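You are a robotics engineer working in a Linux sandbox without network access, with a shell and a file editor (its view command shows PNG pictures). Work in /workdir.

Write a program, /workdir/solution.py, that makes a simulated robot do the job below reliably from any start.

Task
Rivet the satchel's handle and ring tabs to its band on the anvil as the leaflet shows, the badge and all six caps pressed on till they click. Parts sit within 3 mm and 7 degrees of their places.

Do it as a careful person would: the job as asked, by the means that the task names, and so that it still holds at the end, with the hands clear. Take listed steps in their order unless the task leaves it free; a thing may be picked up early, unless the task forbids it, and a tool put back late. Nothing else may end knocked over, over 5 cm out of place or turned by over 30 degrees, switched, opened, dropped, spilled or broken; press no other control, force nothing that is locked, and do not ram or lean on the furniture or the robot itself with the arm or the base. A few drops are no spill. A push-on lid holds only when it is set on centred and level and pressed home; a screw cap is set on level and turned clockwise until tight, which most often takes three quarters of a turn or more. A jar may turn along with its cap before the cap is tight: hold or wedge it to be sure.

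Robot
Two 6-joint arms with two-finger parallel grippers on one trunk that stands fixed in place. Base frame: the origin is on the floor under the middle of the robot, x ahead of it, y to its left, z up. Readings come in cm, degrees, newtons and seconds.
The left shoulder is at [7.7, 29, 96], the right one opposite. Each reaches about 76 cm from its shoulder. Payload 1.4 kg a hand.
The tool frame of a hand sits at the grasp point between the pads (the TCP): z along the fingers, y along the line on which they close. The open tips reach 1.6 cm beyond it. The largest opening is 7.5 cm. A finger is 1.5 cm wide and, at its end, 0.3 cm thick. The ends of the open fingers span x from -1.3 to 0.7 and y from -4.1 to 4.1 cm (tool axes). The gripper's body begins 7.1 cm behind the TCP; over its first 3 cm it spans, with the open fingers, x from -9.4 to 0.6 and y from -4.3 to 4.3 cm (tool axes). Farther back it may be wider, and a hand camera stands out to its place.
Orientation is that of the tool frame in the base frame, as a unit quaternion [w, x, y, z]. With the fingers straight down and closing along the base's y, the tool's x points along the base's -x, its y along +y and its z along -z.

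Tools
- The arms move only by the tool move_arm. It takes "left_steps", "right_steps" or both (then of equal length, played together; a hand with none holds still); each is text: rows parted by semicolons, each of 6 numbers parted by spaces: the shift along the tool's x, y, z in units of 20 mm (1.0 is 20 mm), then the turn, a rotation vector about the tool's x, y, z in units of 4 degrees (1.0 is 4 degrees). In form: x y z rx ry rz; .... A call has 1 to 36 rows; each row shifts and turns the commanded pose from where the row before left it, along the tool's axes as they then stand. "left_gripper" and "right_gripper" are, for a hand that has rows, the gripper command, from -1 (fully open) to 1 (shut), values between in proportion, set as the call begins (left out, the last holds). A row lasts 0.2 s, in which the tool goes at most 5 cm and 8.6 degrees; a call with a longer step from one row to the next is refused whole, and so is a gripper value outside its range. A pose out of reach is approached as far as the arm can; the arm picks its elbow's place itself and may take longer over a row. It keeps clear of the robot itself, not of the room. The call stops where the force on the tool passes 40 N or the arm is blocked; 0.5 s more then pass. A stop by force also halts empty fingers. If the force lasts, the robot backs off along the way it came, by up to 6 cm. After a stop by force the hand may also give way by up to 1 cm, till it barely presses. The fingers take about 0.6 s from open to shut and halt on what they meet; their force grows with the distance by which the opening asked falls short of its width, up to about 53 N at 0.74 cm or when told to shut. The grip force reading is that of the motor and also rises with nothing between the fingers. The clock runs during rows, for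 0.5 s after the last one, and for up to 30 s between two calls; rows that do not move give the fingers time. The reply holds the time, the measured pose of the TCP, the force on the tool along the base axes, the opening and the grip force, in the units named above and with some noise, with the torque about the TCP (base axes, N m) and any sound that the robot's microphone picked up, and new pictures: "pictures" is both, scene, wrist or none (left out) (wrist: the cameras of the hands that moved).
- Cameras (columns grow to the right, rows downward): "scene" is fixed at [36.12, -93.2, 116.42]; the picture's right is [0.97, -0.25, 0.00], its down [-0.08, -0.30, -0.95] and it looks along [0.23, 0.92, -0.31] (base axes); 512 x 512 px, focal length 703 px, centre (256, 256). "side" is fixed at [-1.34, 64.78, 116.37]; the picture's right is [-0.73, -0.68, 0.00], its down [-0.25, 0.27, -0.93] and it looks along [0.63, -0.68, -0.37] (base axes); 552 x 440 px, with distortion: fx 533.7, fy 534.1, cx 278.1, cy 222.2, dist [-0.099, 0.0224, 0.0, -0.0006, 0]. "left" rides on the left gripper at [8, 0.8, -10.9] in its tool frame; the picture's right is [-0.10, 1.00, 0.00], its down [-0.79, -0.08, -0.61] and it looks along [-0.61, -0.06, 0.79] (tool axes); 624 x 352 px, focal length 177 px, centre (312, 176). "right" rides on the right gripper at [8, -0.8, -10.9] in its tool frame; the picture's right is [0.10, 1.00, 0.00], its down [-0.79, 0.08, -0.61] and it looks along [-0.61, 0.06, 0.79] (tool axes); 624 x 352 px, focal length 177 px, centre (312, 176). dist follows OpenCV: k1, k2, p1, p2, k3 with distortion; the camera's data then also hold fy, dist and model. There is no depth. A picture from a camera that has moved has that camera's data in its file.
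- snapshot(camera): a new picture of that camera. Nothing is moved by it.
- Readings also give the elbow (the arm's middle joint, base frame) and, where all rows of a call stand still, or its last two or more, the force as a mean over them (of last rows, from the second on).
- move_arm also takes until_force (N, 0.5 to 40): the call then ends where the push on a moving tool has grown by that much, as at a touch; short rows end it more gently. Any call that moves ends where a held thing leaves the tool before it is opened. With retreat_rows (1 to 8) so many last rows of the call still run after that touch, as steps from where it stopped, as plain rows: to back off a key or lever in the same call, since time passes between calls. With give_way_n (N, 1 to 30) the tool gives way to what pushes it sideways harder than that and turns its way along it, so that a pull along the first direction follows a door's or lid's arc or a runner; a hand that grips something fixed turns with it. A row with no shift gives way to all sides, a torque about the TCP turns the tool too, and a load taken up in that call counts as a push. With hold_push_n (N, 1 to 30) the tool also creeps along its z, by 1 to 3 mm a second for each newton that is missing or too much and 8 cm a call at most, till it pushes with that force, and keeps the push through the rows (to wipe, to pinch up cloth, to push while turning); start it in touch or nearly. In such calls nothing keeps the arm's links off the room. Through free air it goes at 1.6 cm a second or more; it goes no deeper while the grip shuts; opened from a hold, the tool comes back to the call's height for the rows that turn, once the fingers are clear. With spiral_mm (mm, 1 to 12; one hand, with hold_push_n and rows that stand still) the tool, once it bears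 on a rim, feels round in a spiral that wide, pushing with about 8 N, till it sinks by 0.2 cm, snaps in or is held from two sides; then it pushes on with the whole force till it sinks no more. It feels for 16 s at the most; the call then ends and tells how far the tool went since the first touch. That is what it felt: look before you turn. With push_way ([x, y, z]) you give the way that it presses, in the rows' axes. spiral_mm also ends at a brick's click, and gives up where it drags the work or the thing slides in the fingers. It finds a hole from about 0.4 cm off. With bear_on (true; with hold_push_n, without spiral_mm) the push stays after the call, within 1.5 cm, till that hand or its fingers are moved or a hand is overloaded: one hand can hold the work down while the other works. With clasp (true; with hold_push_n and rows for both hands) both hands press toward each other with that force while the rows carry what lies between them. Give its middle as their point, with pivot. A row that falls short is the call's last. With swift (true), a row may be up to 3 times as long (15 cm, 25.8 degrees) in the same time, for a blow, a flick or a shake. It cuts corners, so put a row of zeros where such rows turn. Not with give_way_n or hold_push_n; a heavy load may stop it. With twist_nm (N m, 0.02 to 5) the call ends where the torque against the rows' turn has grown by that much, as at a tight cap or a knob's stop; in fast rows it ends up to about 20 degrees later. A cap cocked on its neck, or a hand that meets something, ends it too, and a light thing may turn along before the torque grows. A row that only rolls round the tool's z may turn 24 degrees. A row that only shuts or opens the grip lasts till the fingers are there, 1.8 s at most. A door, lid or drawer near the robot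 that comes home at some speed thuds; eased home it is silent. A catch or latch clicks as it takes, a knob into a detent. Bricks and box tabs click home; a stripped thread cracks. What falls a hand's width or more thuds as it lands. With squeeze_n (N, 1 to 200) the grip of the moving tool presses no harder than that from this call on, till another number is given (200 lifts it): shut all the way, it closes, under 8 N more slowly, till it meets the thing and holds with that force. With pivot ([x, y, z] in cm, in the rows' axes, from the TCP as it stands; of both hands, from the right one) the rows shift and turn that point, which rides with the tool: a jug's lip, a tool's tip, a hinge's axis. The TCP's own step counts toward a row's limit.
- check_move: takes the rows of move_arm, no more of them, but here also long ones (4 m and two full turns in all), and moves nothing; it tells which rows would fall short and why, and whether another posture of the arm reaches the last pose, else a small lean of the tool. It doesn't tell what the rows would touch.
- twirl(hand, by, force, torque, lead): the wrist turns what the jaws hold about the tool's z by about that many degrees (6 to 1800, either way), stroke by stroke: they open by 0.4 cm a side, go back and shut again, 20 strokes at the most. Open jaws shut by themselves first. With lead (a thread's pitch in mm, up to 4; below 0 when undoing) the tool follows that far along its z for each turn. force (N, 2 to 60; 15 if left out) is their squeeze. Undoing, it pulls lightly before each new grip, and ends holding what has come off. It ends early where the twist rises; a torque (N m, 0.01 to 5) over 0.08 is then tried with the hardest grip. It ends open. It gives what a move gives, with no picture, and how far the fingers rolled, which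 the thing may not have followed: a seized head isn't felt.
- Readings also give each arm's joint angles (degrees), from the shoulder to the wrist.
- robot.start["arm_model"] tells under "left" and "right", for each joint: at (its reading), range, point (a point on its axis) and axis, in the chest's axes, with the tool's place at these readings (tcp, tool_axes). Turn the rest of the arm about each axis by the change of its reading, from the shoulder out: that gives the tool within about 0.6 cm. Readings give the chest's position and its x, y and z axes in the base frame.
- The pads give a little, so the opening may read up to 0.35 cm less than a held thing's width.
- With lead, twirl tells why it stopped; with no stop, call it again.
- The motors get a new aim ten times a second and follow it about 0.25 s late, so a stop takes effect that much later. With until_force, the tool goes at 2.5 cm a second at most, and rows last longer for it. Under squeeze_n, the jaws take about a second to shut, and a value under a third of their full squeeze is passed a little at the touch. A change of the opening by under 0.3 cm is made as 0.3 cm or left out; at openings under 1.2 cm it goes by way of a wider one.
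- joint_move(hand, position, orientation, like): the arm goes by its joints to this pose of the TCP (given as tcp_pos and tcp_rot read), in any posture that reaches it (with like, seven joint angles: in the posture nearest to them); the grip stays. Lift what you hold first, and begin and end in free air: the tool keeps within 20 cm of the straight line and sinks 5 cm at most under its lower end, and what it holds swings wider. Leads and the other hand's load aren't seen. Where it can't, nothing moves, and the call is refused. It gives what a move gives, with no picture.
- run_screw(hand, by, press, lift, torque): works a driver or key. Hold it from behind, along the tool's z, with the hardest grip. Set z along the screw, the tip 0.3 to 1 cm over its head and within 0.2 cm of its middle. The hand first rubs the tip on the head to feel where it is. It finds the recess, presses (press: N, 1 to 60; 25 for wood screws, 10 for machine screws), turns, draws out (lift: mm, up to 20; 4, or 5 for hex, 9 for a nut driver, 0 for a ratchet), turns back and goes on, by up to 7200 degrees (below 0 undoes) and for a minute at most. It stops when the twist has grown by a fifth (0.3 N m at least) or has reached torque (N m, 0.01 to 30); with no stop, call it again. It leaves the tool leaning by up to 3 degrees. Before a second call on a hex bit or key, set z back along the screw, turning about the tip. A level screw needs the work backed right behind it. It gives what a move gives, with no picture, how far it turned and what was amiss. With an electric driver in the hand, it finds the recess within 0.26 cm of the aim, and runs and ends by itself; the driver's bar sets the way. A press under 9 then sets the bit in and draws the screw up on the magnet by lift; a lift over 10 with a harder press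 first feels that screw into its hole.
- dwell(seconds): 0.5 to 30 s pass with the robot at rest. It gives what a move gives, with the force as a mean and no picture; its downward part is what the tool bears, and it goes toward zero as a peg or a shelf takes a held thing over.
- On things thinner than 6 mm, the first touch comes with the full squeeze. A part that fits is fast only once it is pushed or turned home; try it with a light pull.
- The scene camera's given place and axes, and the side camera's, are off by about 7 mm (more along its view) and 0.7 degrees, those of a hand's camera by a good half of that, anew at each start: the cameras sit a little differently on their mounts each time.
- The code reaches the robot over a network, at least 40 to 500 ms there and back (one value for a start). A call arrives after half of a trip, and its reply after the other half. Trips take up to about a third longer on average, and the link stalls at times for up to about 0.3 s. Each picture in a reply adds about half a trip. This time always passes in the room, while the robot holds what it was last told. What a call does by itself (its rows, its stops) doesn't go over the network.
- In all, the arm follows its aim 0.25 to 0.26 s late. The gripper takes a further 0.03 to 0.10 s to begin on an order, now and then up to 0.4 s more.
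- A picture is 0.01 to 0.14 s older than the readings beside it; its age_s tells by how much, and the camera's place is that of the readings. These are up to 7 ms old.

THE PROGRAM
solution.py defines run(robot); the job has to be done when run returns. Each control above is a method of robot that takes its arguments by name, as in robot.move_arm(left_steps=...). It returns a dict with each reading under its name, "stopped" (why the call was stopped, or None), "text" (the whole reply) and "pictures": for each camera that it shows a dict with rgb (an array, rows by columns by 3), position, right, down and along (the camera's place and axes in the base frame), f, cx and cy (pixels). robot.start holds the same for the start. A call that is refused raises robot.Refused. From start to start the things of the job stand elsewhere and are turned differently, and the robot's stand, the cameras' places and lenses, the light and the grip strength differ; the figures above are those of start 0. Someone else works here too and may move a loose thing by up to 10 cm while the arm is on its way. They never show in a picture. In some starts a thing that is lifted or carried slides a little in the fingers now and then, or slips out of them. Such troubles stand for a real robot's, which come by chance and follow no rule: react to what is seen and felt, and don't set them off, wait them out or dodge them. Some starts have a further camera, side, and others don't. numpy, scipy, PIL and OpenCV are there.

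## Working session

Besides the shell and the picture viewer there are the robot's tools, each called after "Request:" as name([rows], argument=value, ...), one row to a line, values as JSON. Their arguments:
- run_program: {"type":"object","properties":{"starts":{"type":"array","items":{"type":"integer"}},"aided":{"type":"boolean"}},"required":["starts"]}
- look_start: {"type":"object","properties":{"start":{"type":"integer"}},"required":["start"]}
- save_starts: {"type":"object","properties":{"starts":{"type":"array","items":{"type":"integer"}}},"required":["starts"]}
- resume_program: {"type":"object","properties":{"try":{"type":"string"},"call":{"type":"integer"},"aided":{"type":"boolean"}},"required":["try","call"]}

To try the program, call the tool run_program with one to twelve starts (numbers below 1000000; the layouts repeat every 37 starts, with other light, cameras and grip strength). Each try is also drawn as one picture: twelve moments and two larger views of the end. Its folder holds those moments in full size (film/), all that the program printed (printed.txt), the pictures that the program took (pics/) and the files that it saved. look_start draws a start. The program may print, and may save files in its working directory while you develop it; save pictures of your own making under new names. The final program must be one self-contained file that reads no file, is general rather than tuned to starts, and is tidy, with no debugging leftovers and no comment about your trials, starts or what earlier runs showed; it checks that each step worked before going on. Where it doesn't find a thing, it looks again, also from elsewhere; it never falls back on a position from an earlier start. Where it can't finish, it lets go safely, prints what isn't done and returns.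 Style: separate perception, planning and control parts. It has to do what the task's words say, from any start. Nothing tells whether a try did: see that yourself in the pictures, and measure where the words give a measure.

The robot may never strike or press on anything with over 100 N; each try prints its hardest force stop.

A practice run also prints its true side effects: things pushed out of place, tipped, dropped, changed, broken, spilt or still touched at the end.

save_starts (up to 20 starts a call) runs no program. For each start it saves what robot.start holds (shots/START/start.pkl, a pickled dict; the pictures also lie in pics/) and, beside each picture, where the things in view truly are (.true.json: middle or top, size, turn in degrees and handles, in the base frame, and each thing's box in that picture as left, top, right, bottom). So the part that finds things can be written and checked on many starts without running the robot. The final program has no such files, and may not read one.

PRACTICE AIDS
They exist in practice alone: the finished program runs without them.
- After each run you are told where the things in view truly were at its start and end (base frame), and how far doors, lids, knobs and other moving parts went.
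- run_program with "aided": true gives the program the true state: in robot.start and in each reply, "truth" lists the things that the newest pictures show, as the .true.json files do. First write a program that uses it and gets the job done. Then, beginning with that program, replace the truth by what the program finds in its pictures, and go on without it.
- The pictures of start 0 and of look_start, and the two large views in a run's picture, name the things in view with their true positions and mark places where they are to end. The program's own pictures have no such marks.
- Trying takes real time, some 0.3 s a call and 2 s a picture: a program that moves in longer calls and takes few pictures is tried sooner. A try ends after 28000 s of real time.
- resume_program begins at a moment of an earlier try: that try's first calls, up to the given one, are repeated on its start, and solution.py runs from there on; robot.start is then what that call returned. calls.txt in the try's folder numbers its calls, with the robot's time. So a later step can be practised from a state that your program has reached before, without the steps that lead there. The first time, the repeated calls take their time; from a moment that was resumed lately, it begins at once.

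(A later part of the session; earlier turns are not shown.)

```bash
cd /workdir && cat src/40_arm.py
```

```text
# =============================================================================================
# Control
# =============================================================================================


class Arm:
    """Moves one arm. Targets are true poses of the fingers; the aim is what the motors are told."""

    COMPLIANCE = np.array([0.65, 0.65, 0.67, 4.9, 4.7, 4.7])  # degrees per N m
    BACKLASH = np.array([0.11, 0, 0, 0, 0, 0])  # of the joints that no weight holds to one side

    def __init__(self, robot, hand):
        self.robot, self.hand = robot, hand
        self.eye = Eye(hand, robot.start)
        self.kinematics = self.eye.kinematics
        self.drift = np.zeros(6)  # the slack of the joints in the latest picture
        self.joints = self.kinematics.joints(read_tool(robot.start, hand))
        self.snaps = 0
        self.note(robot.start)
        self.aim = self.kinematics.tool(self.joints)

    def note(self, reply):
        self.reply = reply
        motors = self.kinematics.joints(read_tool(reply, self.hand))
        self.eye.lash = np.clip(self.joints - motors, -self.BACKLASH, self.BACKLASH)
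        self.joints = motors + self.eye.lash
        self.opening = reply[self.hand + "_grip_width"]
        self.force = np.array(reply.get(self.hand + "_mean force", reply[self.hand + "_ft_force"]))
        self.snaps += any(line.startswith("heard") and ("snap" in line or "click" in line)
                          for line in reply.get("text", "").splitlines())

    @property
    def fingers(self):
        return self.eye.fingers(self.joints + self.drift)

    def command(self, target):
        """The aim at which an arm without friction would have its fingers at the target."""
        return self.kinematics.tool(self.eye.joints_for(target) - self.drift)

    def row(self, aim):
        """The row that takes the aim there, rounded as the robot rounds it."""
        step = inverse(self.aim) @ aim
        shift, turn = step[:3, 3].round(2), turn_of(step).round(2)
        if max(norm(shift), norm(turn)) < 0.025:
            return "0 0 0 0 0 0"
        self.aim = self.aim @ pose(shift, turn)
        return " ".join("%g" % value for value in np.r_[shift / 2, turn / 4])

    def play(self, aims, rest=2, opening=None, look=False, **options):
        """Plays the aims, one a row, and rests for some rows; tells whether all were played."""
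        aims = [*aims, *[aims[-1] if aims else self.aim] * rest]
        if opening is not None:
            options[self.hand + "_gripper"] = float(np.clip(1 - opening / 3.75, -1, 1))
        for first in range(0, len(aims), 36):
            if look and first + 36 >= len(aims):
                options["pictures"] = "wrist"
            start = self.aim
            options[self.hand + "_steps"] = ";".join(self.row(aim) for aim in aims[first:first + 36])
            try:
                self.note(self.robot.move_arm(**options))
            except self.robot.Refused as refusal:
                self.aim = start
                raise Trouble("a move was refused: %s" % refusal)
            if self.reply["stopped"] or "out of reach" in self.reply["text"]:
                self.follow()
                return False
        return True

    def follow(self, gain=1.0):
        """Counts the aim as being where the arm is, so that later moves make up for its lag."""
        self.aim = nudged(self.aim, gain * twist_between(self.aim, self.kinematics.tool(self.joints)))

    def line(self, start, end, pace=1.0):
        """Aims that lead from start to end in a straight line; pace is in cm a row."""
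        twist = twist_between(start, end)
        count = int(max(norm(twist[:3]) / pace, norm(twist[3:]) / 7.5)) + 1
        return [nudged(start, twist * (k + 1) / count) for k in range(count)]

    def raised(self, aim, floor, corners):
        """The aim lifted until these corners of the tool frame are above the floor, drawn in if
        that is out of reach, and kept off the trunk."""
        lowest = apply(self.eye.fingers(self.kinematics.joints(aim)), corners)[:, 2].min()
        aim = shifted(aim, max(floor - lowest, 0) * Z)
        inward = unit((self.kinematics.base - aim[:3, 3]) * [1, 1, 0])
        for _ in range(40):
            if self.kinematics.joints(aim)[2] < 30:
                aim = shifted(aim, 0.25 * inward)
            elif self.kinematics.trunk_gap(aim) < 2:
                aim = shifted(aim, (0.25, 0, 0.15))
            else:
                break
        return aim

    def route(self, start, end, floor, corners):
        """Aims that lead up, across with all joints turning evenly, and down."""
        twist = twist_between(start, end)
        if norm(twist[:2]) < 1.5 and norm(twist[3:]) < 8:
            return self.line(start, end)
        first, last = self.kinematics.joints(start), self.kinematics.joints(end)
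        count = int(max(norm(twist[:3]) / 3, norm(twist[3:]) / 6, abs(last - first).max() / 6)) + 2
        across = [self.raised(self.kinematics.tool(joints), floor, corners) for joints in np.linspace(first, last, count)]
        aims = self.line(start, across[0], 2.0) + across[:1]
        for aim in across[1:] + across[-1:]:
            aims += self.line(aims[-1], aim, 4.5)
        return aims + self.line(aims[-1], end, 1.5)

    def travel(self, target, floor, corners, **options):
        if not self.play(self.route(self.aim, self.command(target), floor, corners), **options):
            print('TRAVEL', said(self))  #D
            raise Trouble("the %s arm was stopped on its way" % self.hand)

    def can_travel(self, targets, floor, corners):
        """Whether the robot would let the arm travel to these targets, one after the other."""
        start, rows = self.aim, []
        for target in targets:
            aims = self.route(self.aim, self.command(target), floor, corners)
            rows += [self.row(aims[k]) for k in np.unique(np.linspace(0, len(aims) - 1, 14).round().astype(int))]
        self.aim = start
        text = self.robot.check_move(**{self.hand + "_steps": ";".join(rows)})["text"]
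        if "short" in text: print('  refused', self.hand, text[:150])  #D
        return "short" not in text

    def reach(self, target, gain=0.0, pace=0.5, **options):
        """Goes straight to the target, making up for this share of the present lag."""
        self.follow(gain)
        return self.play(self.line(self.aim, self.command(target), pace), **options)

    def settle(self, target, across, height=0.08, tries=8):
        """Shifts about until the fingertips are near their place at the target, or meet something;
        returns how far they are from there."""
        for attempt in range(tries + 1):
            error = apply(self.fingers, FINGER_END * Z) - apply(target, FINGER_END * Z)
            slack = 1 + 0.1 * attempt
            near = norm(error[:2]) < across * slack and abs(error[2]) < height * slack
            if near or attempt == tries or norm(self.force) > 7:
                return norm(error)
            self.reach(target, 0.5)

    def lift(self, height, **options):
        return self.play(self.line(self.aim, shifted(self.aim, height * Z), 0.5), **options)

    def grip(self, opening, squeeze=200, **options):
        """Shuts or opens the fingers and gives them time."""
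        self.play([], rest=8 if opening == 0 else 4, opening=opening, squeeze_n=squeeze, **options)

    def pushing(self, target, point, force):
        """The aim at which the fingers stay at the target while they push down on a point."""
        joints = self.eye.joints_for(target) - self.drift
        _, axes, pivots = self.kinematics.chain(joints)
        torques = np.cross(axes, point - self.eye.errors[16:] - pivots) @ (-0.01 * force * Z)
        return self.kinematics.tool(joints + self.COMPLIANCE * torques)

    def touch(self, target, point, force, clear=0.3, **options):
        """Hops onto the target and leans lightly on a point there. The aim hops much higher than
        the fingers do, as friction holds them back both ways. Tells whether that went smoothly."""
        top, above, down = (self.command(shifted(target, height * Z)) for height in (clear + 1.1, clear, 0))
        rise = shifted(self.aim, max(top[2, 3] - self.aim[2, 3], 0) * Z)
        return self.play([*self.line(self.aim, rise, 0.8), *self.line(rise, top, 0.5), *self.line(top, above, 0.6),
                          *self.line(above, down, 0.2), *self.line(down, self.pushing(target, point, force), 0.3)],
                         **options)

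    def press(self, target, point, force):
        """Leans on a point, pushes briefly with this force and eases off; tells whether it snapped."""
        snaps, aims = self.snaps, [self.aim]
        for each in (*np.arange(3, min(force, 20), 3), force, force, force / 2, force / 4, 2):
            aims += self.line(aims[-1], self.pushing(target, point, each), 3.5)
        self.play(aims[1:], squeeze_n=200)
        print('   press', force, self.fingers[:3, 3] - target[:3, 3], self.force, said(self))  #D
        return self.snaps > snaps

    def allow_for(self, error):
        """Makes later moves end less far by this twist, as far as it is level and small."""
        limits = np.array([0.2, 0.2, 0, 0, 0, 0.6])
        self.aim = nudged(self.aim, np.clip(error, -limits, limits))

    def view(self):
        if self.hand not in self.reply["pictures"]:
            self.play([], rest=1, look=True)
        return View(self.eye, self.reply)
```

```bash
cd /workdir && cat src/50_hands.py
```

```text
class Astray(Trouble):
    """Parts are not where, or not what, they were thought to be."""

    def __init__(self, bodies, place):
        super().__init__("a %s is not where it should be" % bodies[0].shape.name)
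        self.bodies, self.place = bodies, place


class Hands:
    """Takes parts up and sets them down, with the pictures guiding the arms."""

    SQUEEZE, TOUCH = 30, 3.6  # the forces of a grip and of a dab, in N

    def __init__(self, robot):
        self.arms = {hand: Arm(robot, hand) for hand in ("right", "left")}
        self.arm = self.arms["left"]
        self.scene = self.planner = self.watch = None
        self.held = self.transfer = self.width = None
        self.hold = None  # the pose of the held part in the tool frame since it last slid

    @property
    def snaps(self):
        return sum(arm.snaps for arm in self.arms.values())

    def headroom(self):
        """The height above which the way is free, and the corners of the hand and its load."""
        floor = TABLE + 10 if self.scene is None else max(self.scene.top(), TABLE + 4) + 2
        load = [apply(self.held.pose, self.held.shape.corners)] if self.held else []
        return floor, np.vstack([gripper(LOOKING).corners, *load])

    def go(self, target, **options):
        self.arm.travel(target, *self.headroom(), **options)

    def park(self):
        self.go(station(self.arm.eye, *PARKED))

    def use(self, eye):
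        """Makes this eye's arm the working one, and takes the other out of its way."""
        if self.arm.eye is not eye:
            self.park()
        self.arm = self.arms[eye.hand]
        return self.arm

    def can_go(self, eye, *targets):
        return self.use(eye).can_travel(targets, *self.headroom())

    def first_possible(self, transfers):
        """The first of the transfers that the robot would let its arm make, or None."""
        refused = []
        for transfer in itertools.takewhile(lambda _: len(refused) < 40, itertools.islice(transfers, 400)):
            targets = np.array([transfer.start, transfer.goal]) @ transfer.grasp.fingers
            if all(eye is not transfer.eye or abs(targets - other)[:, :3, :3].max() > 0.2
                   or abs(targets - other).max() > 3 for eye, other in refused):
                if self.can_go(transfer.eye, *targets):
                    return transfer
                refused.append((transfer.eye, targets))
        return None

    def tour(self):
        """Views of the whole table from well above it."""
        views = []
        for arm in self.arms.values():
            self.use(arm.eye)
            for stop in TOUR:
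                self.go(station(arm.eye, *stop), rest=4, opening=7.5, look=True)
                views.append(arm.view())
        return views

    def see(self, trust=1.0):
        view = self.watch.add(self.arm.view())
        self.arm.drift = self.arm.drift + trust * (view.slack - self.arm.drift)
        keep(view, self)  #D
        return view

    def visit(self, target, unsure=(), **options):
        """Goes to the target and has a first look from there."""
        self.go(target, look=True, **options)
        self.watch = Watch(self.scene, unsure)
        return self.see()

    def look_round(self, place, count, unsure=()):
        """Up to so many near views of a place, from different sides."""
        views, self.watch = [], Watch(self.scene, unsure)
        for _ in range(count):
            options = heapq.merge(*(self.planner.view_poses(arm.eye, place, views, 3 * (arm is not self.arm))
                                    for arm in self.arms.values()), key=lambda option: option[0])
            for _, eye, target in itertools.islice(options, 30):
                if self.can_go(eye, target):
                    self.go(target, opening=LOOKING, look=True)
                    views.append(self.see())
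                    break
        return views

    def pick(self, body, transfer):
        arm, grasp = self.use(transfer.eye), transfer.grasp
        body.pose = transfer.start

        def above(height):
            return shifted(body.pose @ grasp.fingers, height * Z)

        def gap():
            return clearance(gripper(round(grasp.opening, 1)), above(0), self.scene.standing(body))

        planned_gap = gap()
        views = [self.visit(above(3), [body], opening=grasp.opening)]
        match = refind(body, views, self.scene.bodies())
        if body.shape in ROUND: print('  gold %.2f' % gold_match(body, views), describe(reidentify(body, views, self.scene.standing(body))))  #D
        print(' seen q %.2f' % match, twist_between(transfer.start, body.pose), body.fits, TR(arm, body))  #D
        if match < 0.4 and len(trace(views[0], body, 1, self.scene.bodies()).points) > 7:
            raise Astray([body], transfer.start[:3, 3])
        arm.reach(above(2), 1)
        arm.reach(above(1.2), 0.6, look=True)
        views.append(self.see())
        match = refine(body, views, self.scene.bodies(), (2, 1.5))
        if gap() < min(0.05, planned_gap - 0.08):
            raise Trouble("there is no room for the fingers at the %s" % body.shape.name)
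        arm.reach(above(0.5), 0.5)
        arm.reach(above(0), 0.4)
        miss = arm.settle(above(0), 0.12)
        print(' at grasp q %.2f' % match, 'err', twist_between(above(0), arm.fingers), arm.force)  #D
        if miss > 0.5:
            raise Trouble("the fingers do not get down to the %s" % body.shape.name)
        arm.grip(0, self.SQUEEZE, look=True)
        print(' shut w %.2f of %.2f' % (arm.opening, grasp.width), said(arm))  #D
        if not 0.75 * grasp.width - 0.1 < arm.opening < grasp.width + 0.3:
            arm.grip(grasp.opening)
            raise Astray([body], body.place)
        view = self.see()
        if body in self.scene.loose:
            body.berth = body.pose
        held = inverse(view.fingers) @ body.pose
        body.pose, body.holder = shifted(held, -apply(held, grasp.point_in_part)[1] * Y), arm.eye
        self.held, self.hold, self.transfer, self.width = body, body.pose, transfer, arm.opening
        self.check_hold(view)
        self.hold = body.pose
        arm.lift(2.5)
        self.check_grip()

    def check_grip(self):
        """Makes sure that the part is still between the fingers."""
        if self.arm.opening < 0.5 * self.width:
            body, self.held = self.held, None
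            print('LOST', body.shape.name, self.arm.opening, self.arm.fingers[:3, 3], said(self.arm), TR(self.arm, body))  #D
            raise Astray([body], self.arm.fingers[:3, 3])

    def check_hold(self, view):
        """Finds how the part sits between the fingers; tells whether it has slid there."""
        self.check_grip()
        body = self.held
        body.pose = self.hold
        track(body, view, self.scene.bodies())
        print('  in hand', body.fits, twist_between(self.hold, body.pose), 'w', self.arm.opening, terr(self.arm, body, view))  #D
        slid = norm(apply(body.pose, body.shape.outermost) - apply(self.hold, body.shape.outermost)).max() > 0.15
        if slid:
            self.hold = body.pose
        return slid

    def carrying(self, goal):
        """The pose of the fingers that brings the held part to the goal."""
        body, transfer = self.held, self.transfer
        fingers = goal @ inverse(body.pose)
        if body.shape in ROUND:
            spin = turn_of(transfer.goal @ transfer.grasp.fingers @ inverse(fingers)) @ goal[:3, 2]
            fingers = goal @ pose(turn=spin * Z) @ inverse(body.pose)
        return fingers

    def carry(self, aside=0 * Z):
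        """Brings the held part to well above its goal."""
        self.check_hold(self.visit(self.carrying(shifted(self.transfer.goal, 3 * Z + aside))))

    def come_down(self, goal, height):
        """Brings the held part down to this height over goal() in short steps, learning the arm's lag."""
        for step, extra in enumerate((1.0, 0.6, 0.3, 0.0)):
            self.arm.reach(self.carrying(shifted(goal(), (height + extra) * Z)), max(1 / (step + 1), 0.4), look=step == 2)
            if step == 2:
                self.check_hold(self.see())

    def dab(self, goal, gain, sink=0.0):
        """Sets the held part down lightly at the goal, or as much lower as it may sink, and learns
        this share of the miss; tells whether the part came to rest there as it is held."""
        arm, target = self.arm, self.carrying(goal)
        smooth = arm.touch(shifted(target, -sink * Z), goal[:3, 3], self.TOUCH - 4.5 * sink, 0.3 + sink, look=True)
        miss = twist_between(target, arm.fingers)
        arm.allow_for(gain * miss * smooth)
        self.watch = Watch(self.scene)
        slid = self.check_hold(self.see(0.5))
        print('   dab', miss[:3], 'seen', twist_between(goal, VV[-1].fingers @ self.held.pose), 'h %.2f' % self.height(), arm.force.round(1), *said(arm))  #D
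        return smooth and norm(miss[:2]) < 0.6 and not (slid and self.held.shape.radius < 2.2)

    def height(self):
        """How high the held part is by the joints' readings alone, which tell small changes best."""
        return apply(self.arm.eye.fingers(self.arm.joints), self.hold[:3, 3])[2]

    def count_level(self, level):
        """Counts the held part as slid along the line of sight until it is at this height; a picture
        tells least how far off it is."""
        fingers, body = self.arm.fingers, self.held
        rise = level - apply(fingers, body.place)[2]
        ray = unit(apply(fingers, body.place) - (fingers @ inverse(self.arm.eye.grip))[:3, 3])
        shift = ray * np.clip(rise, -0.6, 0.6) * ray[2] / (ray[2] ** 2 + 0.17)
        self.hold = body.pose = shifted(body.pose, (*shift[:2], rise) @ fingers[:3, :3])
        print('   levelled', shift, terr(self.arm, self.held, VV[-1]))  #D

    def feel_round(self, entry, sink, has_entered, first):
        """Dabs along a stretch of a spiral round entry(); tells whether the held part has entered."""
        for attempt in range(first, first + 8):
            offset = 0.035 * np.sqrt(attempt) * np.array([np.cos(2.4 * attempt), np.sin(2.4 * attempt), 0])
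            if not self.dab(shifted(entry(), offset), max(0.25, 0.6 / (1 + 0.5 * (attempt - first))), sink):
                break
            if has_entered():
                print('  DABS', self.held.shape.name, self.arm.hand, attempt + 1)  #D
                return True
        return False

    def thread(self, entry, ends):
        """Feels for the posts' tips at entry() until these ends of the held part are well over them."""
        def has_entered():
            errors = apply(self.arm.fingers @ self.held.pose, ends) - apply(entry(), ends)
            print('    ends', errors.ravel())  #D
            return errors[:, 2].max() < -0.25

        for first in range(0, 32, 8):
            self.come_down(entry, 0.4)
            if self.feel_round(entry, 0.45, has_entered, first):
                return
        raise Trouble("the %s does not go over its posts" % self.held.shape.name)

    def insert(self, entry, depth):
        """Feels for entry() until the held part sinks by about this depth. A dab beside the entry
        tells first how high the part stands when it has missed."""
        place = entry()[:3, 3]
        outward = unit((place - self.arm.kinematics.base) * [1, 1, 0])
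        beside = 0.45 * outward * (1 if outward @ (self.scene.anvil.place - place) > 0.5 else -1)
        for first in range(0, 32, 8):
            self.come_down(lambda: shifted(entry(), beside), 0.4)
            if self.dab(shifted(entry(), beside), 0.6):
                self.count_level(place[2])
                rim = self.height()
                if first == 0 and self.held.shape is BADGE: badge_map(self, entry, rim)  #D
                if self.feel_round(entry, depth + 0.05, lambda: 0.55 < (rim - self.height()) / depth < 2, first):
                    return
        raise Trouble("the %s does not go into its place" % self.held.shape.name)

    def press_held(self):
        """Presses the held part on where it stands, harder each time; tells whether it has snapped."""
        arm = self.arm
        target = arm.fingers
        for force in FORCES:
            snapped = arm.press(target, apply(target, self.held.place), force)
            moved = twist_between(target, arm.fingers)
            if snapped or arm.reply["stopped"] or norm(moved[:3]) > 0.5:
                break
        print('  SNAPHELD', self.held.shape.name, snapped, force, 'tilt %.0f' % angle_between(target[:3, 2], -Z), 'r %.0f' % norm((target[:3, 3] - arm.kinematics.base)[:2]), 'w', arm.opening, moved)  #D
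        return snapped

    def let_go(self):
        arm, body = self.arm, self.held
        body.pose, body.holder, self.held = arm.fingers @ body.pose, None, None
        arm.reach(shifted(arm.fingers, 0.1 * Z), opening=self.width + 0.9, rest=3)
        arm.lift(3)

    def set_down(self):
        """Lets the held part go at its goal, where that needs no fitting."""
        body, goal = self.held, self.transfer.goal
        self.come_down(lambda: goal, 0.1)
        self.arm.settle(self.carrying(shifted(goal, 0.05 * Z)), 0.4, 0.06, 4)
        self.let_go()
        body.pose = levelled(body.pose, goal)

    def press_home(self, body):
        """Presses on a part with the fingertips, harder each time; tells whether it has snapped."""
        push = self.first_possible(self.planner.transfers(body.pose, [body.pose], pushes_on(body.shape),
                                                          self.scene.standing(body)))
        if push is None:
            raise Trouble("no hand gets at the %s" % body.shape.name)
        arm = self.arm
        print('PUSH', plan_text(body, push), 'r %.0f' % norm((body.place - arm.kinematics.base)[:2]))  #D

        def above(height):
            return shifted(push.goal @ push.grasp.fingers, body.place - push.goal[:3, 3] + height * Z)

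        self.visit(above(2.5), opening=0.35, squeeze_n=200)
        for step, height in enumerate((1.6, 1.1, 0.7)):
            arm.reach(above(height), 1 / (step + 1), look=step == 1)
            if step == 1:
                self.see()
        top = body.place + body.shape.corners[:, 2].max() * Z
        for _ in range(6):
            arm.touch(above(0), top, self.TOUCH)
            error = twist_between(above(0), arm.fingers)
            print('   on top', error[:3], arm.force, arm.opening)  #D
            if norm(error[:2]) < 0.15:
                break
            arm.allow_for(0.5 * error)
        target = shifted(above(0), error[:3])
        for force in FORCES:
            snapped = arm.press(target, top, force)
            if snapped or arm.reply["stopped"] or norm(twist_between(target, arm.fingers)[:3]) > 0.35:
                break
        print('  SNAP', body.shape.name, snapped, force)  #D
        arm.lift(2.5)
        return snapped
```

```bash
cd /workdir && cat src/60_job.py; cat dev/dbg.py dev/harness.py
```

```text
# =============================================================================================
# The job
# =============================================================================================

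POST_TIP = POST_LENGTH - DIMPLE_DEPTH  # above the anvil's top


class Job:
    """Fills the slots in the leaflet's order, and checks each step before the next."""

    PATIENCE = 14  # tries and recoveries for one step

    def __init__(self, robot):
        self.hands = Hands(robot)
        self.snaps = 0  # how many had been heard when the last step was done
        self.steps = leaflet_steps()
        self.slots = [slot for step in self.steps for slot in step]
        self.scene = self.planner = None

    # ---- Knowing where the parts are

    def survey(self):
        views = self.hands.tour()
        self.scene = self.hands.scene = read_scene(views)
        self.planner = self.hands.planner = Planner(self.scene, [arm.eye for arm in self.hands.arms.values()])
        for place in self.planner.sweep_places():
            views += self.hands.look_round(self.planner.lookout(place), 2)
        take_stock(self.scene, views)
        recalibrate(self.scene, views)
        dump(dict(sc=self.scene, V=views), 'survey.pkl'); stock(self)  #D
        if not self.complete():
            self.search(self.scene.anvil.place)
        self.examine_doubtful()

    def complete(self):
        return (all(self.scene.count(shape) >= count for shape, (count, _) in LARGE_PARTS.items())
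                and self.scene.count(*ROUND) >= 2 * len(POST_PLACES))

    def search(self, place):
        """Looks for the missing parts, first round a place and then farther off, until all are found."""
        places = [place, *sorted(self.planner.sweep_places(), key=lambda other: norm(other - place))]
        views, visited = [], []
        for _ in range(len(places) + 2):
            hints = [hint for hint in self.scene.hints if all(norm((hint - spot)[:2]) > 5 for spot in visited)]
            visited.append(hints[0] if hints else places.pop(0))
            views += self.hands.look_round(self.planner.lookout(visited[-1]), 3)
            take_stock(self.scene, views)
            if self.complete() or not places:
                break
        if not self.complete():
            take_stock(self.scene, views + self.hands.tour())
        stock(self)  #D
        self.examine_doubtful()

    def examine(self, body):
        """Looks closely at a loose post or cap, to be sure what it is and how it lies."""
        views = self.hands.look_round(apply(body.pose, body.shape.middle), 3, [body])
        self.scene.forget(body)
        if not views:
            return
        score, found = reidentify(body, views, self.scene.standing())
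        print('EXAMINED', describe((0, body)), '->', describe((score, found)), TR(self.hands.arm, found))  #D
        if score > 0.5:
            found.examined = True
            self.scene.loose.append(found)

    def examine_doubtful(self):
        """Examines the fallen posts and caps, and the last found of a kind of which there seem too many."""
        for body in [body for body in self.scene.loose if body.shape in ROUND and tilt_of(body.pose) > 35]:
            if not body.examined:
                self.examine(body)
        for body in self.scene.loose[::-1]:
            if body.shape in ROUND and not body.examined and self.scene.count(body.shape) > len(POST_PLACES):
                self.examine(body)

    # ---- Moving the parts

    def relay(self, body, transfers):
        """Moves a part to another place on the table."""
        transfer = self.hands.first_possible(transfers)
        if transfer is None:
            raise Trouble("no hand gets at a %s" % body.shape.name)
        print('RELAY', plan_text(body, transfer), 'tilt %.0f -> %.0f' % (tilt_of(body.pose), tilt_of(transfer.goal)))  #D
        self.hands.pick(body, transfer)
        self.release_slot(body)
        self.deposit()

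    def deposit(self):
        """Sets the held part down at its goal on the table, and sees how it has come to rest."""
        body = self.hands.held
        self.hands.carry()
        self.hands.set_down()
        if body.shape in ROUND:
            self.examine(body)

    def put_away(self):
        """Lays the held part aside."""
        hands, transfer = self.hands, self.hands.transfer
        hands.check_grip()
        self.release_slot(hands.held)
        options = self.planner.returns(hands.held, transfer.start, [transfer.grasp])
        transfer.goal = transfer.start
        hands.transfer = hands.first_possible(option for option in options if option.eye is transfer.eye) or transfer
        self.deposit()

    def release_slot(self, body):
        """Counts a part as loose."""
        self.scene.forget(body)
        self.scene.loose.append(body)
        for slot in self.slots:
            if slot.part is body:
                slot.part, slot.done = None, False

    def shift(self, body, goals):
        """Stands a fallen part up, or moves an upright one to where it gets to the goals more easily."""
        self.relay(body, self.planner.rightings(body) if tilt_of(body.pose) > 35 else self.planner.stopovers(body, goals))

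    def clear_anvil(self):
        for _ in range(6):
            for body in self.planner.in_the_way()[:1]:
                self.shift(body, [goal for slot in self.slots if slot.shape is body.shape for goal in slot.goals(self.scene)])

    def take_for(self, slot):
        """Takes up the part that suits the slot best, after moving it about if need be."""
        goals = slot.goals(self.scene)
        for attempt in range(5):
            parts = [slot.part] if slot.part else [body for body in self.scene.loose if body.shape is slot.shape]
            upright = [body for body in parts if tilt_of(body.pose) <= 35]
            if not parts:
                self.search(self.scene.anvil.place)
            elif not upright:
                self.shift(parts[0], goals)
            else:
                costs = self.planner.prospects([body.pose for body in upright], goals, grasps_of(slot.shape))
                upright = [upright[k] for k in np.argsort(costs)[:3]]
                options = heapq.merge(*(self.planner.deliveries(body, goals) for body in upright), key=lambda t: t.cost)
                transfer = self.hands.first_possible(options)
                if transfer is None or transfer.cost > (30 if slot.shape is BADGE else 9):
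                    stopover = next(self.planner.stopovers(upright[0], goals), None)
                    if transfer is None or attempt < 2 and stopover and stopover.cost + 4 < transfer.cost:
                        self.shift(upright[0], goals)
                        continue
                body = next(body for body in upright if body.pose is transfer.start)
                print('PLAN', str(slot)[4:25], plan_text(body, transfer))  #D
                self.hands.pick(body, transfer)
                return self.release_slot(body)
        raise Trouble("no %s can be taken up" % slot.shape.name)

    def fit(self, slot):
        """Puts the held part in its slot and lets it go."""
        hands, body, anvil = self.hands, self.hands.held, self.scene.anvil.pose

        def above(height):
            return lambda: shifted(slot.home(self.scene, hands.transfer.goal), height * Z)

        hands.carry(-2.5 * anvil[:3, 1] * (slot.shape in (STRIP, BAND)))
        if slot.shape in (POST, BADGE, CAP):
            depth = {POST: DIMPLE_DEPTH, BADGE: PIN_LENGTH - slot.proud, CAP: 0.36}[slot.shape]
            hands.insert(above(depth + 0.08 * (slot.shape is CAP)), depth)
            if slot.shape is CAP:
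                hands.press_held()
        else:
            hands.thread(above(POST_TIP - slot.height), slot.ends)
            hands.arm.reach(hands.carrying(above({STRIP: 0.6, BAND: 0.4}.get(slot.shape, 0.1))()))
        hands.let_go()
        self.scene.loose.remove(body)
        self.scene.placed.append(body)
        slot.part = body

    # ---- Checking

    def look_at(self, slots):
        """Near views of the parts of neighbouring slots, or of both ends of a long one."""
        middle = np.mean([slot.along for slot in slots])
        places = [(middle, 3)] if slots[0].shape.radius < 5 else [(-9.6, 2), (9.6, 2)]
        views = [view for along, count in places for view in self.hands.look_round(
            self.scene.on_anvil(along, slots[0].height + 0.5)[:3, 3], count, [slot.part for slot in slots])]
        if not views:
            raise Trouble("%s cannot be looked at" % slots[0])
        return views

    def inspect(self, slots, views):
        """Returns those of the slots whose parts do not sit well."""
        homes = [slot.home(self.scene, slot.part.pose) for slot in slots]
        for slot, home in zip(slots, homes):
            slot.part.pose = home
        askew, lost = [], []
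        for slot, home in zip(slots, homes):
            there = measure(slot.part, home, views, self.scene.bodies())
            print(' RESULT', str(slot)[4:25], 'q %.2f' % slot.part.match, twist_between(home, slot.part.pose), TR(self.hands.arm, slot.part), 'call', self.hands.arm.robot.n)  #D
            if not there:
                lost.append(slot.part)
            elif sits_well(slot.part, home, slot.ends):
                measure_level(slot.part, home, views, self.scene.bodies())
            else:
                askew.append(slot)
        if lost:
            raise Astray(lost, homes[0][:3, 3])
        return askew

    def posts_stand(self, slot, views):
        """Whether all the posts show through the holes of this slot's part."""
        matches = [measure_level(post.part, post.part.pose, views, self.scene.bodies()) for post in slot.anchors]
        print(' POSTS', np.array(matches))  #D
        return min(matches) > 0.3

    # ---- The steps

    def try_step(self, slots):
        """Fills the slots, or mends those whose parts do not sit well; marks them if they are done."""
        first = slots[0]
        if first.shape is STRIP:
            self.clear_anvil()
        for slot in slots:
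            if slot.part is None:
                self.take_for(slot)
                self.fit(slot)
        views = self.look_at(slots)
        askew = self.inspect(slots, views)
        if first.shape is STRIP and (askew or not self.posts_stand(first, views)):
            self.relay(first.part, self.planner.returns(first.part, first.part.pose, grasps_of(STRIP)))
            raise Trouble("the strip does not go over the posts")
        if first.proud and self.hands.snaps == self.snaps and not askew:
            self.hands.press_home(first.part)
        if self.hands.snaps > self.snaps if first.proud else not askew:
            first.part.pose = shifted(first.part.pose, -first.proud * Z)
            self.snaps = self.hands.snaps
            for slot in slots:
                slot.done = True
            print('STEP DONE', slots[0], 'call', self.hands.arm.robot.n, 'real %.0f' % (_time.time() - T0))  #D
        else:
            for slot in askew:
                self.take_for(slot)
                self.fit(slot)

    def recover(self, trouble):
        """Frees the hand, finds what has gone astray, and has bare posts checked again."""
        print('TROUBLE', trouble, 'call', self.hands.arm.robot.n)  #D
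        self.hands.arm.lift(3)
        if isinstance(trouble, Astray):
            for body in trouble.bodies:
                self.release_slot(body)
                self.scene.forget(body)
        if self.hands.held:
            self.put_away()
        if not any(slot.shape is STRIP and slot.part for slot in self.slots):
            for slot in self.slots:
                slot.done = False
        if isinstance(trouble, Astray):
            self.search(trouble.place)

    def work(self):
        self.survey()
        trouble, setbacks = None, collections.Counter()
        while not all(slot.done for slot in self.slots):
            step = next(step for step in self.steps if not all(slot.done for slot in step))
            try:
                if trouble:
                    self.recover(trouble)
                else:
                    self.try_step(step)
                trouble = None
            except Trouble as new:
                trouble = new
            setbacks[step[0]] += not step[0].done
            if setbacks[step[0]] > self.PATIENCE:
                raise trouble or Trouble("%s does not stay in its place" % step[0])

    def leave(self):
        """Lets go of what is held and takes the hands away."""
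        for _ in range(3):
            with contextlib.suppress(Trouble):
                self.hands.arm.lift(3)
                if self.hands.held:
                    self.put_away()
                return self.hands.park()


def run(robot):
    robot = Recorder(robot)  #D
    job = Job(robot)
    try:
        job.work()
    except Trouble as trouble:
        print("Stopped: %s." % trouble)
    except Exception: print(_tb.format_exc())  #D
    dump(dict(job=job), 'end.pkl')  #D
    job.leave()
    for slot in job.slots:
        if not slot.done:
            print("Not done: %s." % slot)
print=dprint; VV=[]
T0=_time.time(); FORCES=(20,25,29,33,36,39)
_TN={'post':'rivet post','cap':'rivet cap','strip':'stiffening strip','band':'leather band','handle':'leather handle','ring tab':'ring tab','badge':'oval badge'}
def _truth(a,b,near):
    L=[t for t in a.reply.get('truth',[]) if t['name']==_TN[b.shape.name]]
    return min(L,key=lambda t:norm(np.array(t['centre'])-near)) if L else None
def TR(a,b):
    P=b.pose if b.holder is None else a.fingers@b.pose; t=_truth(a,b,P[:3,3])
    return t and 'T %s y%d t%d'%(t['centre'],t['yaw'],t['tilt'])
def terr(a,b,v):
    P=outer_frame(v,b); m=apply(P,b.shape.middle); t=_truth(a,b,m)
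    return t and 'T-est %s t%d/%d'%(np.array(t['centre'])-m,t['tilt'],tilt_of(P))
def describe(p): return '%s %s t%d %.2f'%(p[1].shape.name,p[1].place.round(1),tilt_of(p[1].pose),p[0])
def plan_text(b,t):
    G=t.start@t.grasp.fingers; E=t.goal@t.grasp.fingers
    return '%s %s->%s %s cost %.1f tilt %.0f->%.0f az %.0f->%.0f at %s'%(b.shape.name,b.place.round(1),t.goal[:3,3].round(1),t.eye.hand,t.cost,angle_between(G[:3,2],-Z),angle_between(E[:3,2],-Z),wrap(heading(G[:3,1])-90),wrap(heading(E[:3,1])-90),t.grasp.point_in_part.round(1))
def stock(job):
    print('STOCK',*['%s(%.1f,%.1f,%.1f%s)'%(b.shape.name,*b.place,' t%d'%tilt_of(b.pose) if tilt_of(b.pose)>5 else '') for b in job.scene.loose])
def badge_map(H,entry,rim):
    rng=np.random.default_rng(1); band=[b for b in H.scene.placed if b.shape is BAND][0]
    for k in range(20):
        off=np.r_[rng.uniform(-.16,.16,2),0,0,0,rng.choice([-3,0,0,3])]*(k>3)
        ok=H.dab(nudged(entry(),off),max(.25,.6/(1+.5*k)),.21)
        v=VV[-1]; E=entry(); P=v.fingers@H.held.pose; d=twist_between(E,P); a=unit(v.fingers[:3,0]*[1,1,0]); b=np.cross(a,Z)
        print('  MAP',k,ok,'%.3f %.3f %.1f %.3f'%(d[:3]@a,d[:3]@b,d[5],H.height()-rim),'%.2f'%d[2],band.place[:2].round(2))
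        if not ok: break

# ---- dev harness ----
import pickle as _pk, os as _os, time as _time, traceback as _tb, glob as _glob
np.set_printoptions(precision=2,suppress=True,linewidth=200)
LIMIT=900
class Recorder:
    def __init__(s, robot, n0=0):
        s.r = robot; s.start = robot.start; s.Refused = robot.Refused; s.n=n0
    def __getattr__(s, name):
        if name.startswith('__'): raise AttributeError(name)
        f = getattr(s.r, name)
        def call(**k):
            s.n+=1
            if s.n==LIMIT: raise RuntimeError('call limit')
            o = f(**k)
            with open('log.txt','a') as g: _b.print('##',s.n,name,{a:b for a,b in k.items() if 'steps' not in a},'\n'+o['text'],file=g)
            for l in o['text'].split('\n'):
                if l.startswith('heard'): print('    HEARD',l,'call',s.n)
            return o
        return call
def _shapes(): return {k:v for k,v in globals().items() if isinstance(v,Shape) and k.isupper()}
class _P(_pk.Pickler):
    def persistent_id(s,o):
        if isinstance(o,Shape):
            for k,v in _shapes().items():
                if v is o: return ('shape',k)
        if isinstance(o,type) and globals().get(o.__name__) is o and o.__module__==Eye.__module__: return ('class',o.__name__)
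        if isinstance(o,Recorder): return ('robot',)
        if isinstance(o,np.ndarray) and o.shape[:2]==(352,624):
            if o.dtype!=np.uint8: return ('none',)
            return ('png',id(o),cv2.imencode('.png',o)[1].tobytes())
        if isinstance(o,np.ndarray) and o.size>300000: return ('none',)
def dump(obj,f): _P(open(f,'wb')).dump(obj)
def load(f,robot=None):
    class U(_pk.Unpickler):
        def persistent_load(s,p):
            if p[0] in('shape','class'): return globals()[p[1]]
            if p[0]=='png': return cv2.imdecode(np.frombuffer(p[2],np.uint8),-1)
            return robot if p[0]=='robot' else None
    return U(open(f,'rb')).load()

def resume(robot,f):
    robot=Recorder(robot); S=load('/workdir/runs/'+f,robot); robot.n=S['n']; return robot,S
def reaching(arm,place,tilt,roll=0): return pointing(place,heading(np.asarray(place)-arm.kinematics.base),tilt)@pose(turn=roll*Z)
def tips(F,x=0.0,h=0.0): return F@pose((-x,0,-(FINGER_END-h)))
def said(a): return [l for l in a.reply['text'].split('\n') if not l.startswith(('left','right','chest','time','stops so')) or 'reach' in l]
import builtins as _b
def dprint(*a,**k):
    with open('dev.txt','a') as f: _b.print(*a,file=f,**k)

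def keep(view,hands):
    VV[:]=[view]; _os.makedirs('v',exist_ok=True)
    dump(dict(v=view,sc=hands.scene,held=hands.held,truth=hands.arm.reply.get('truth')),'v/%04d.pkl'%hands.arm.robot.n)
cv2.setNumThreads(1)
```

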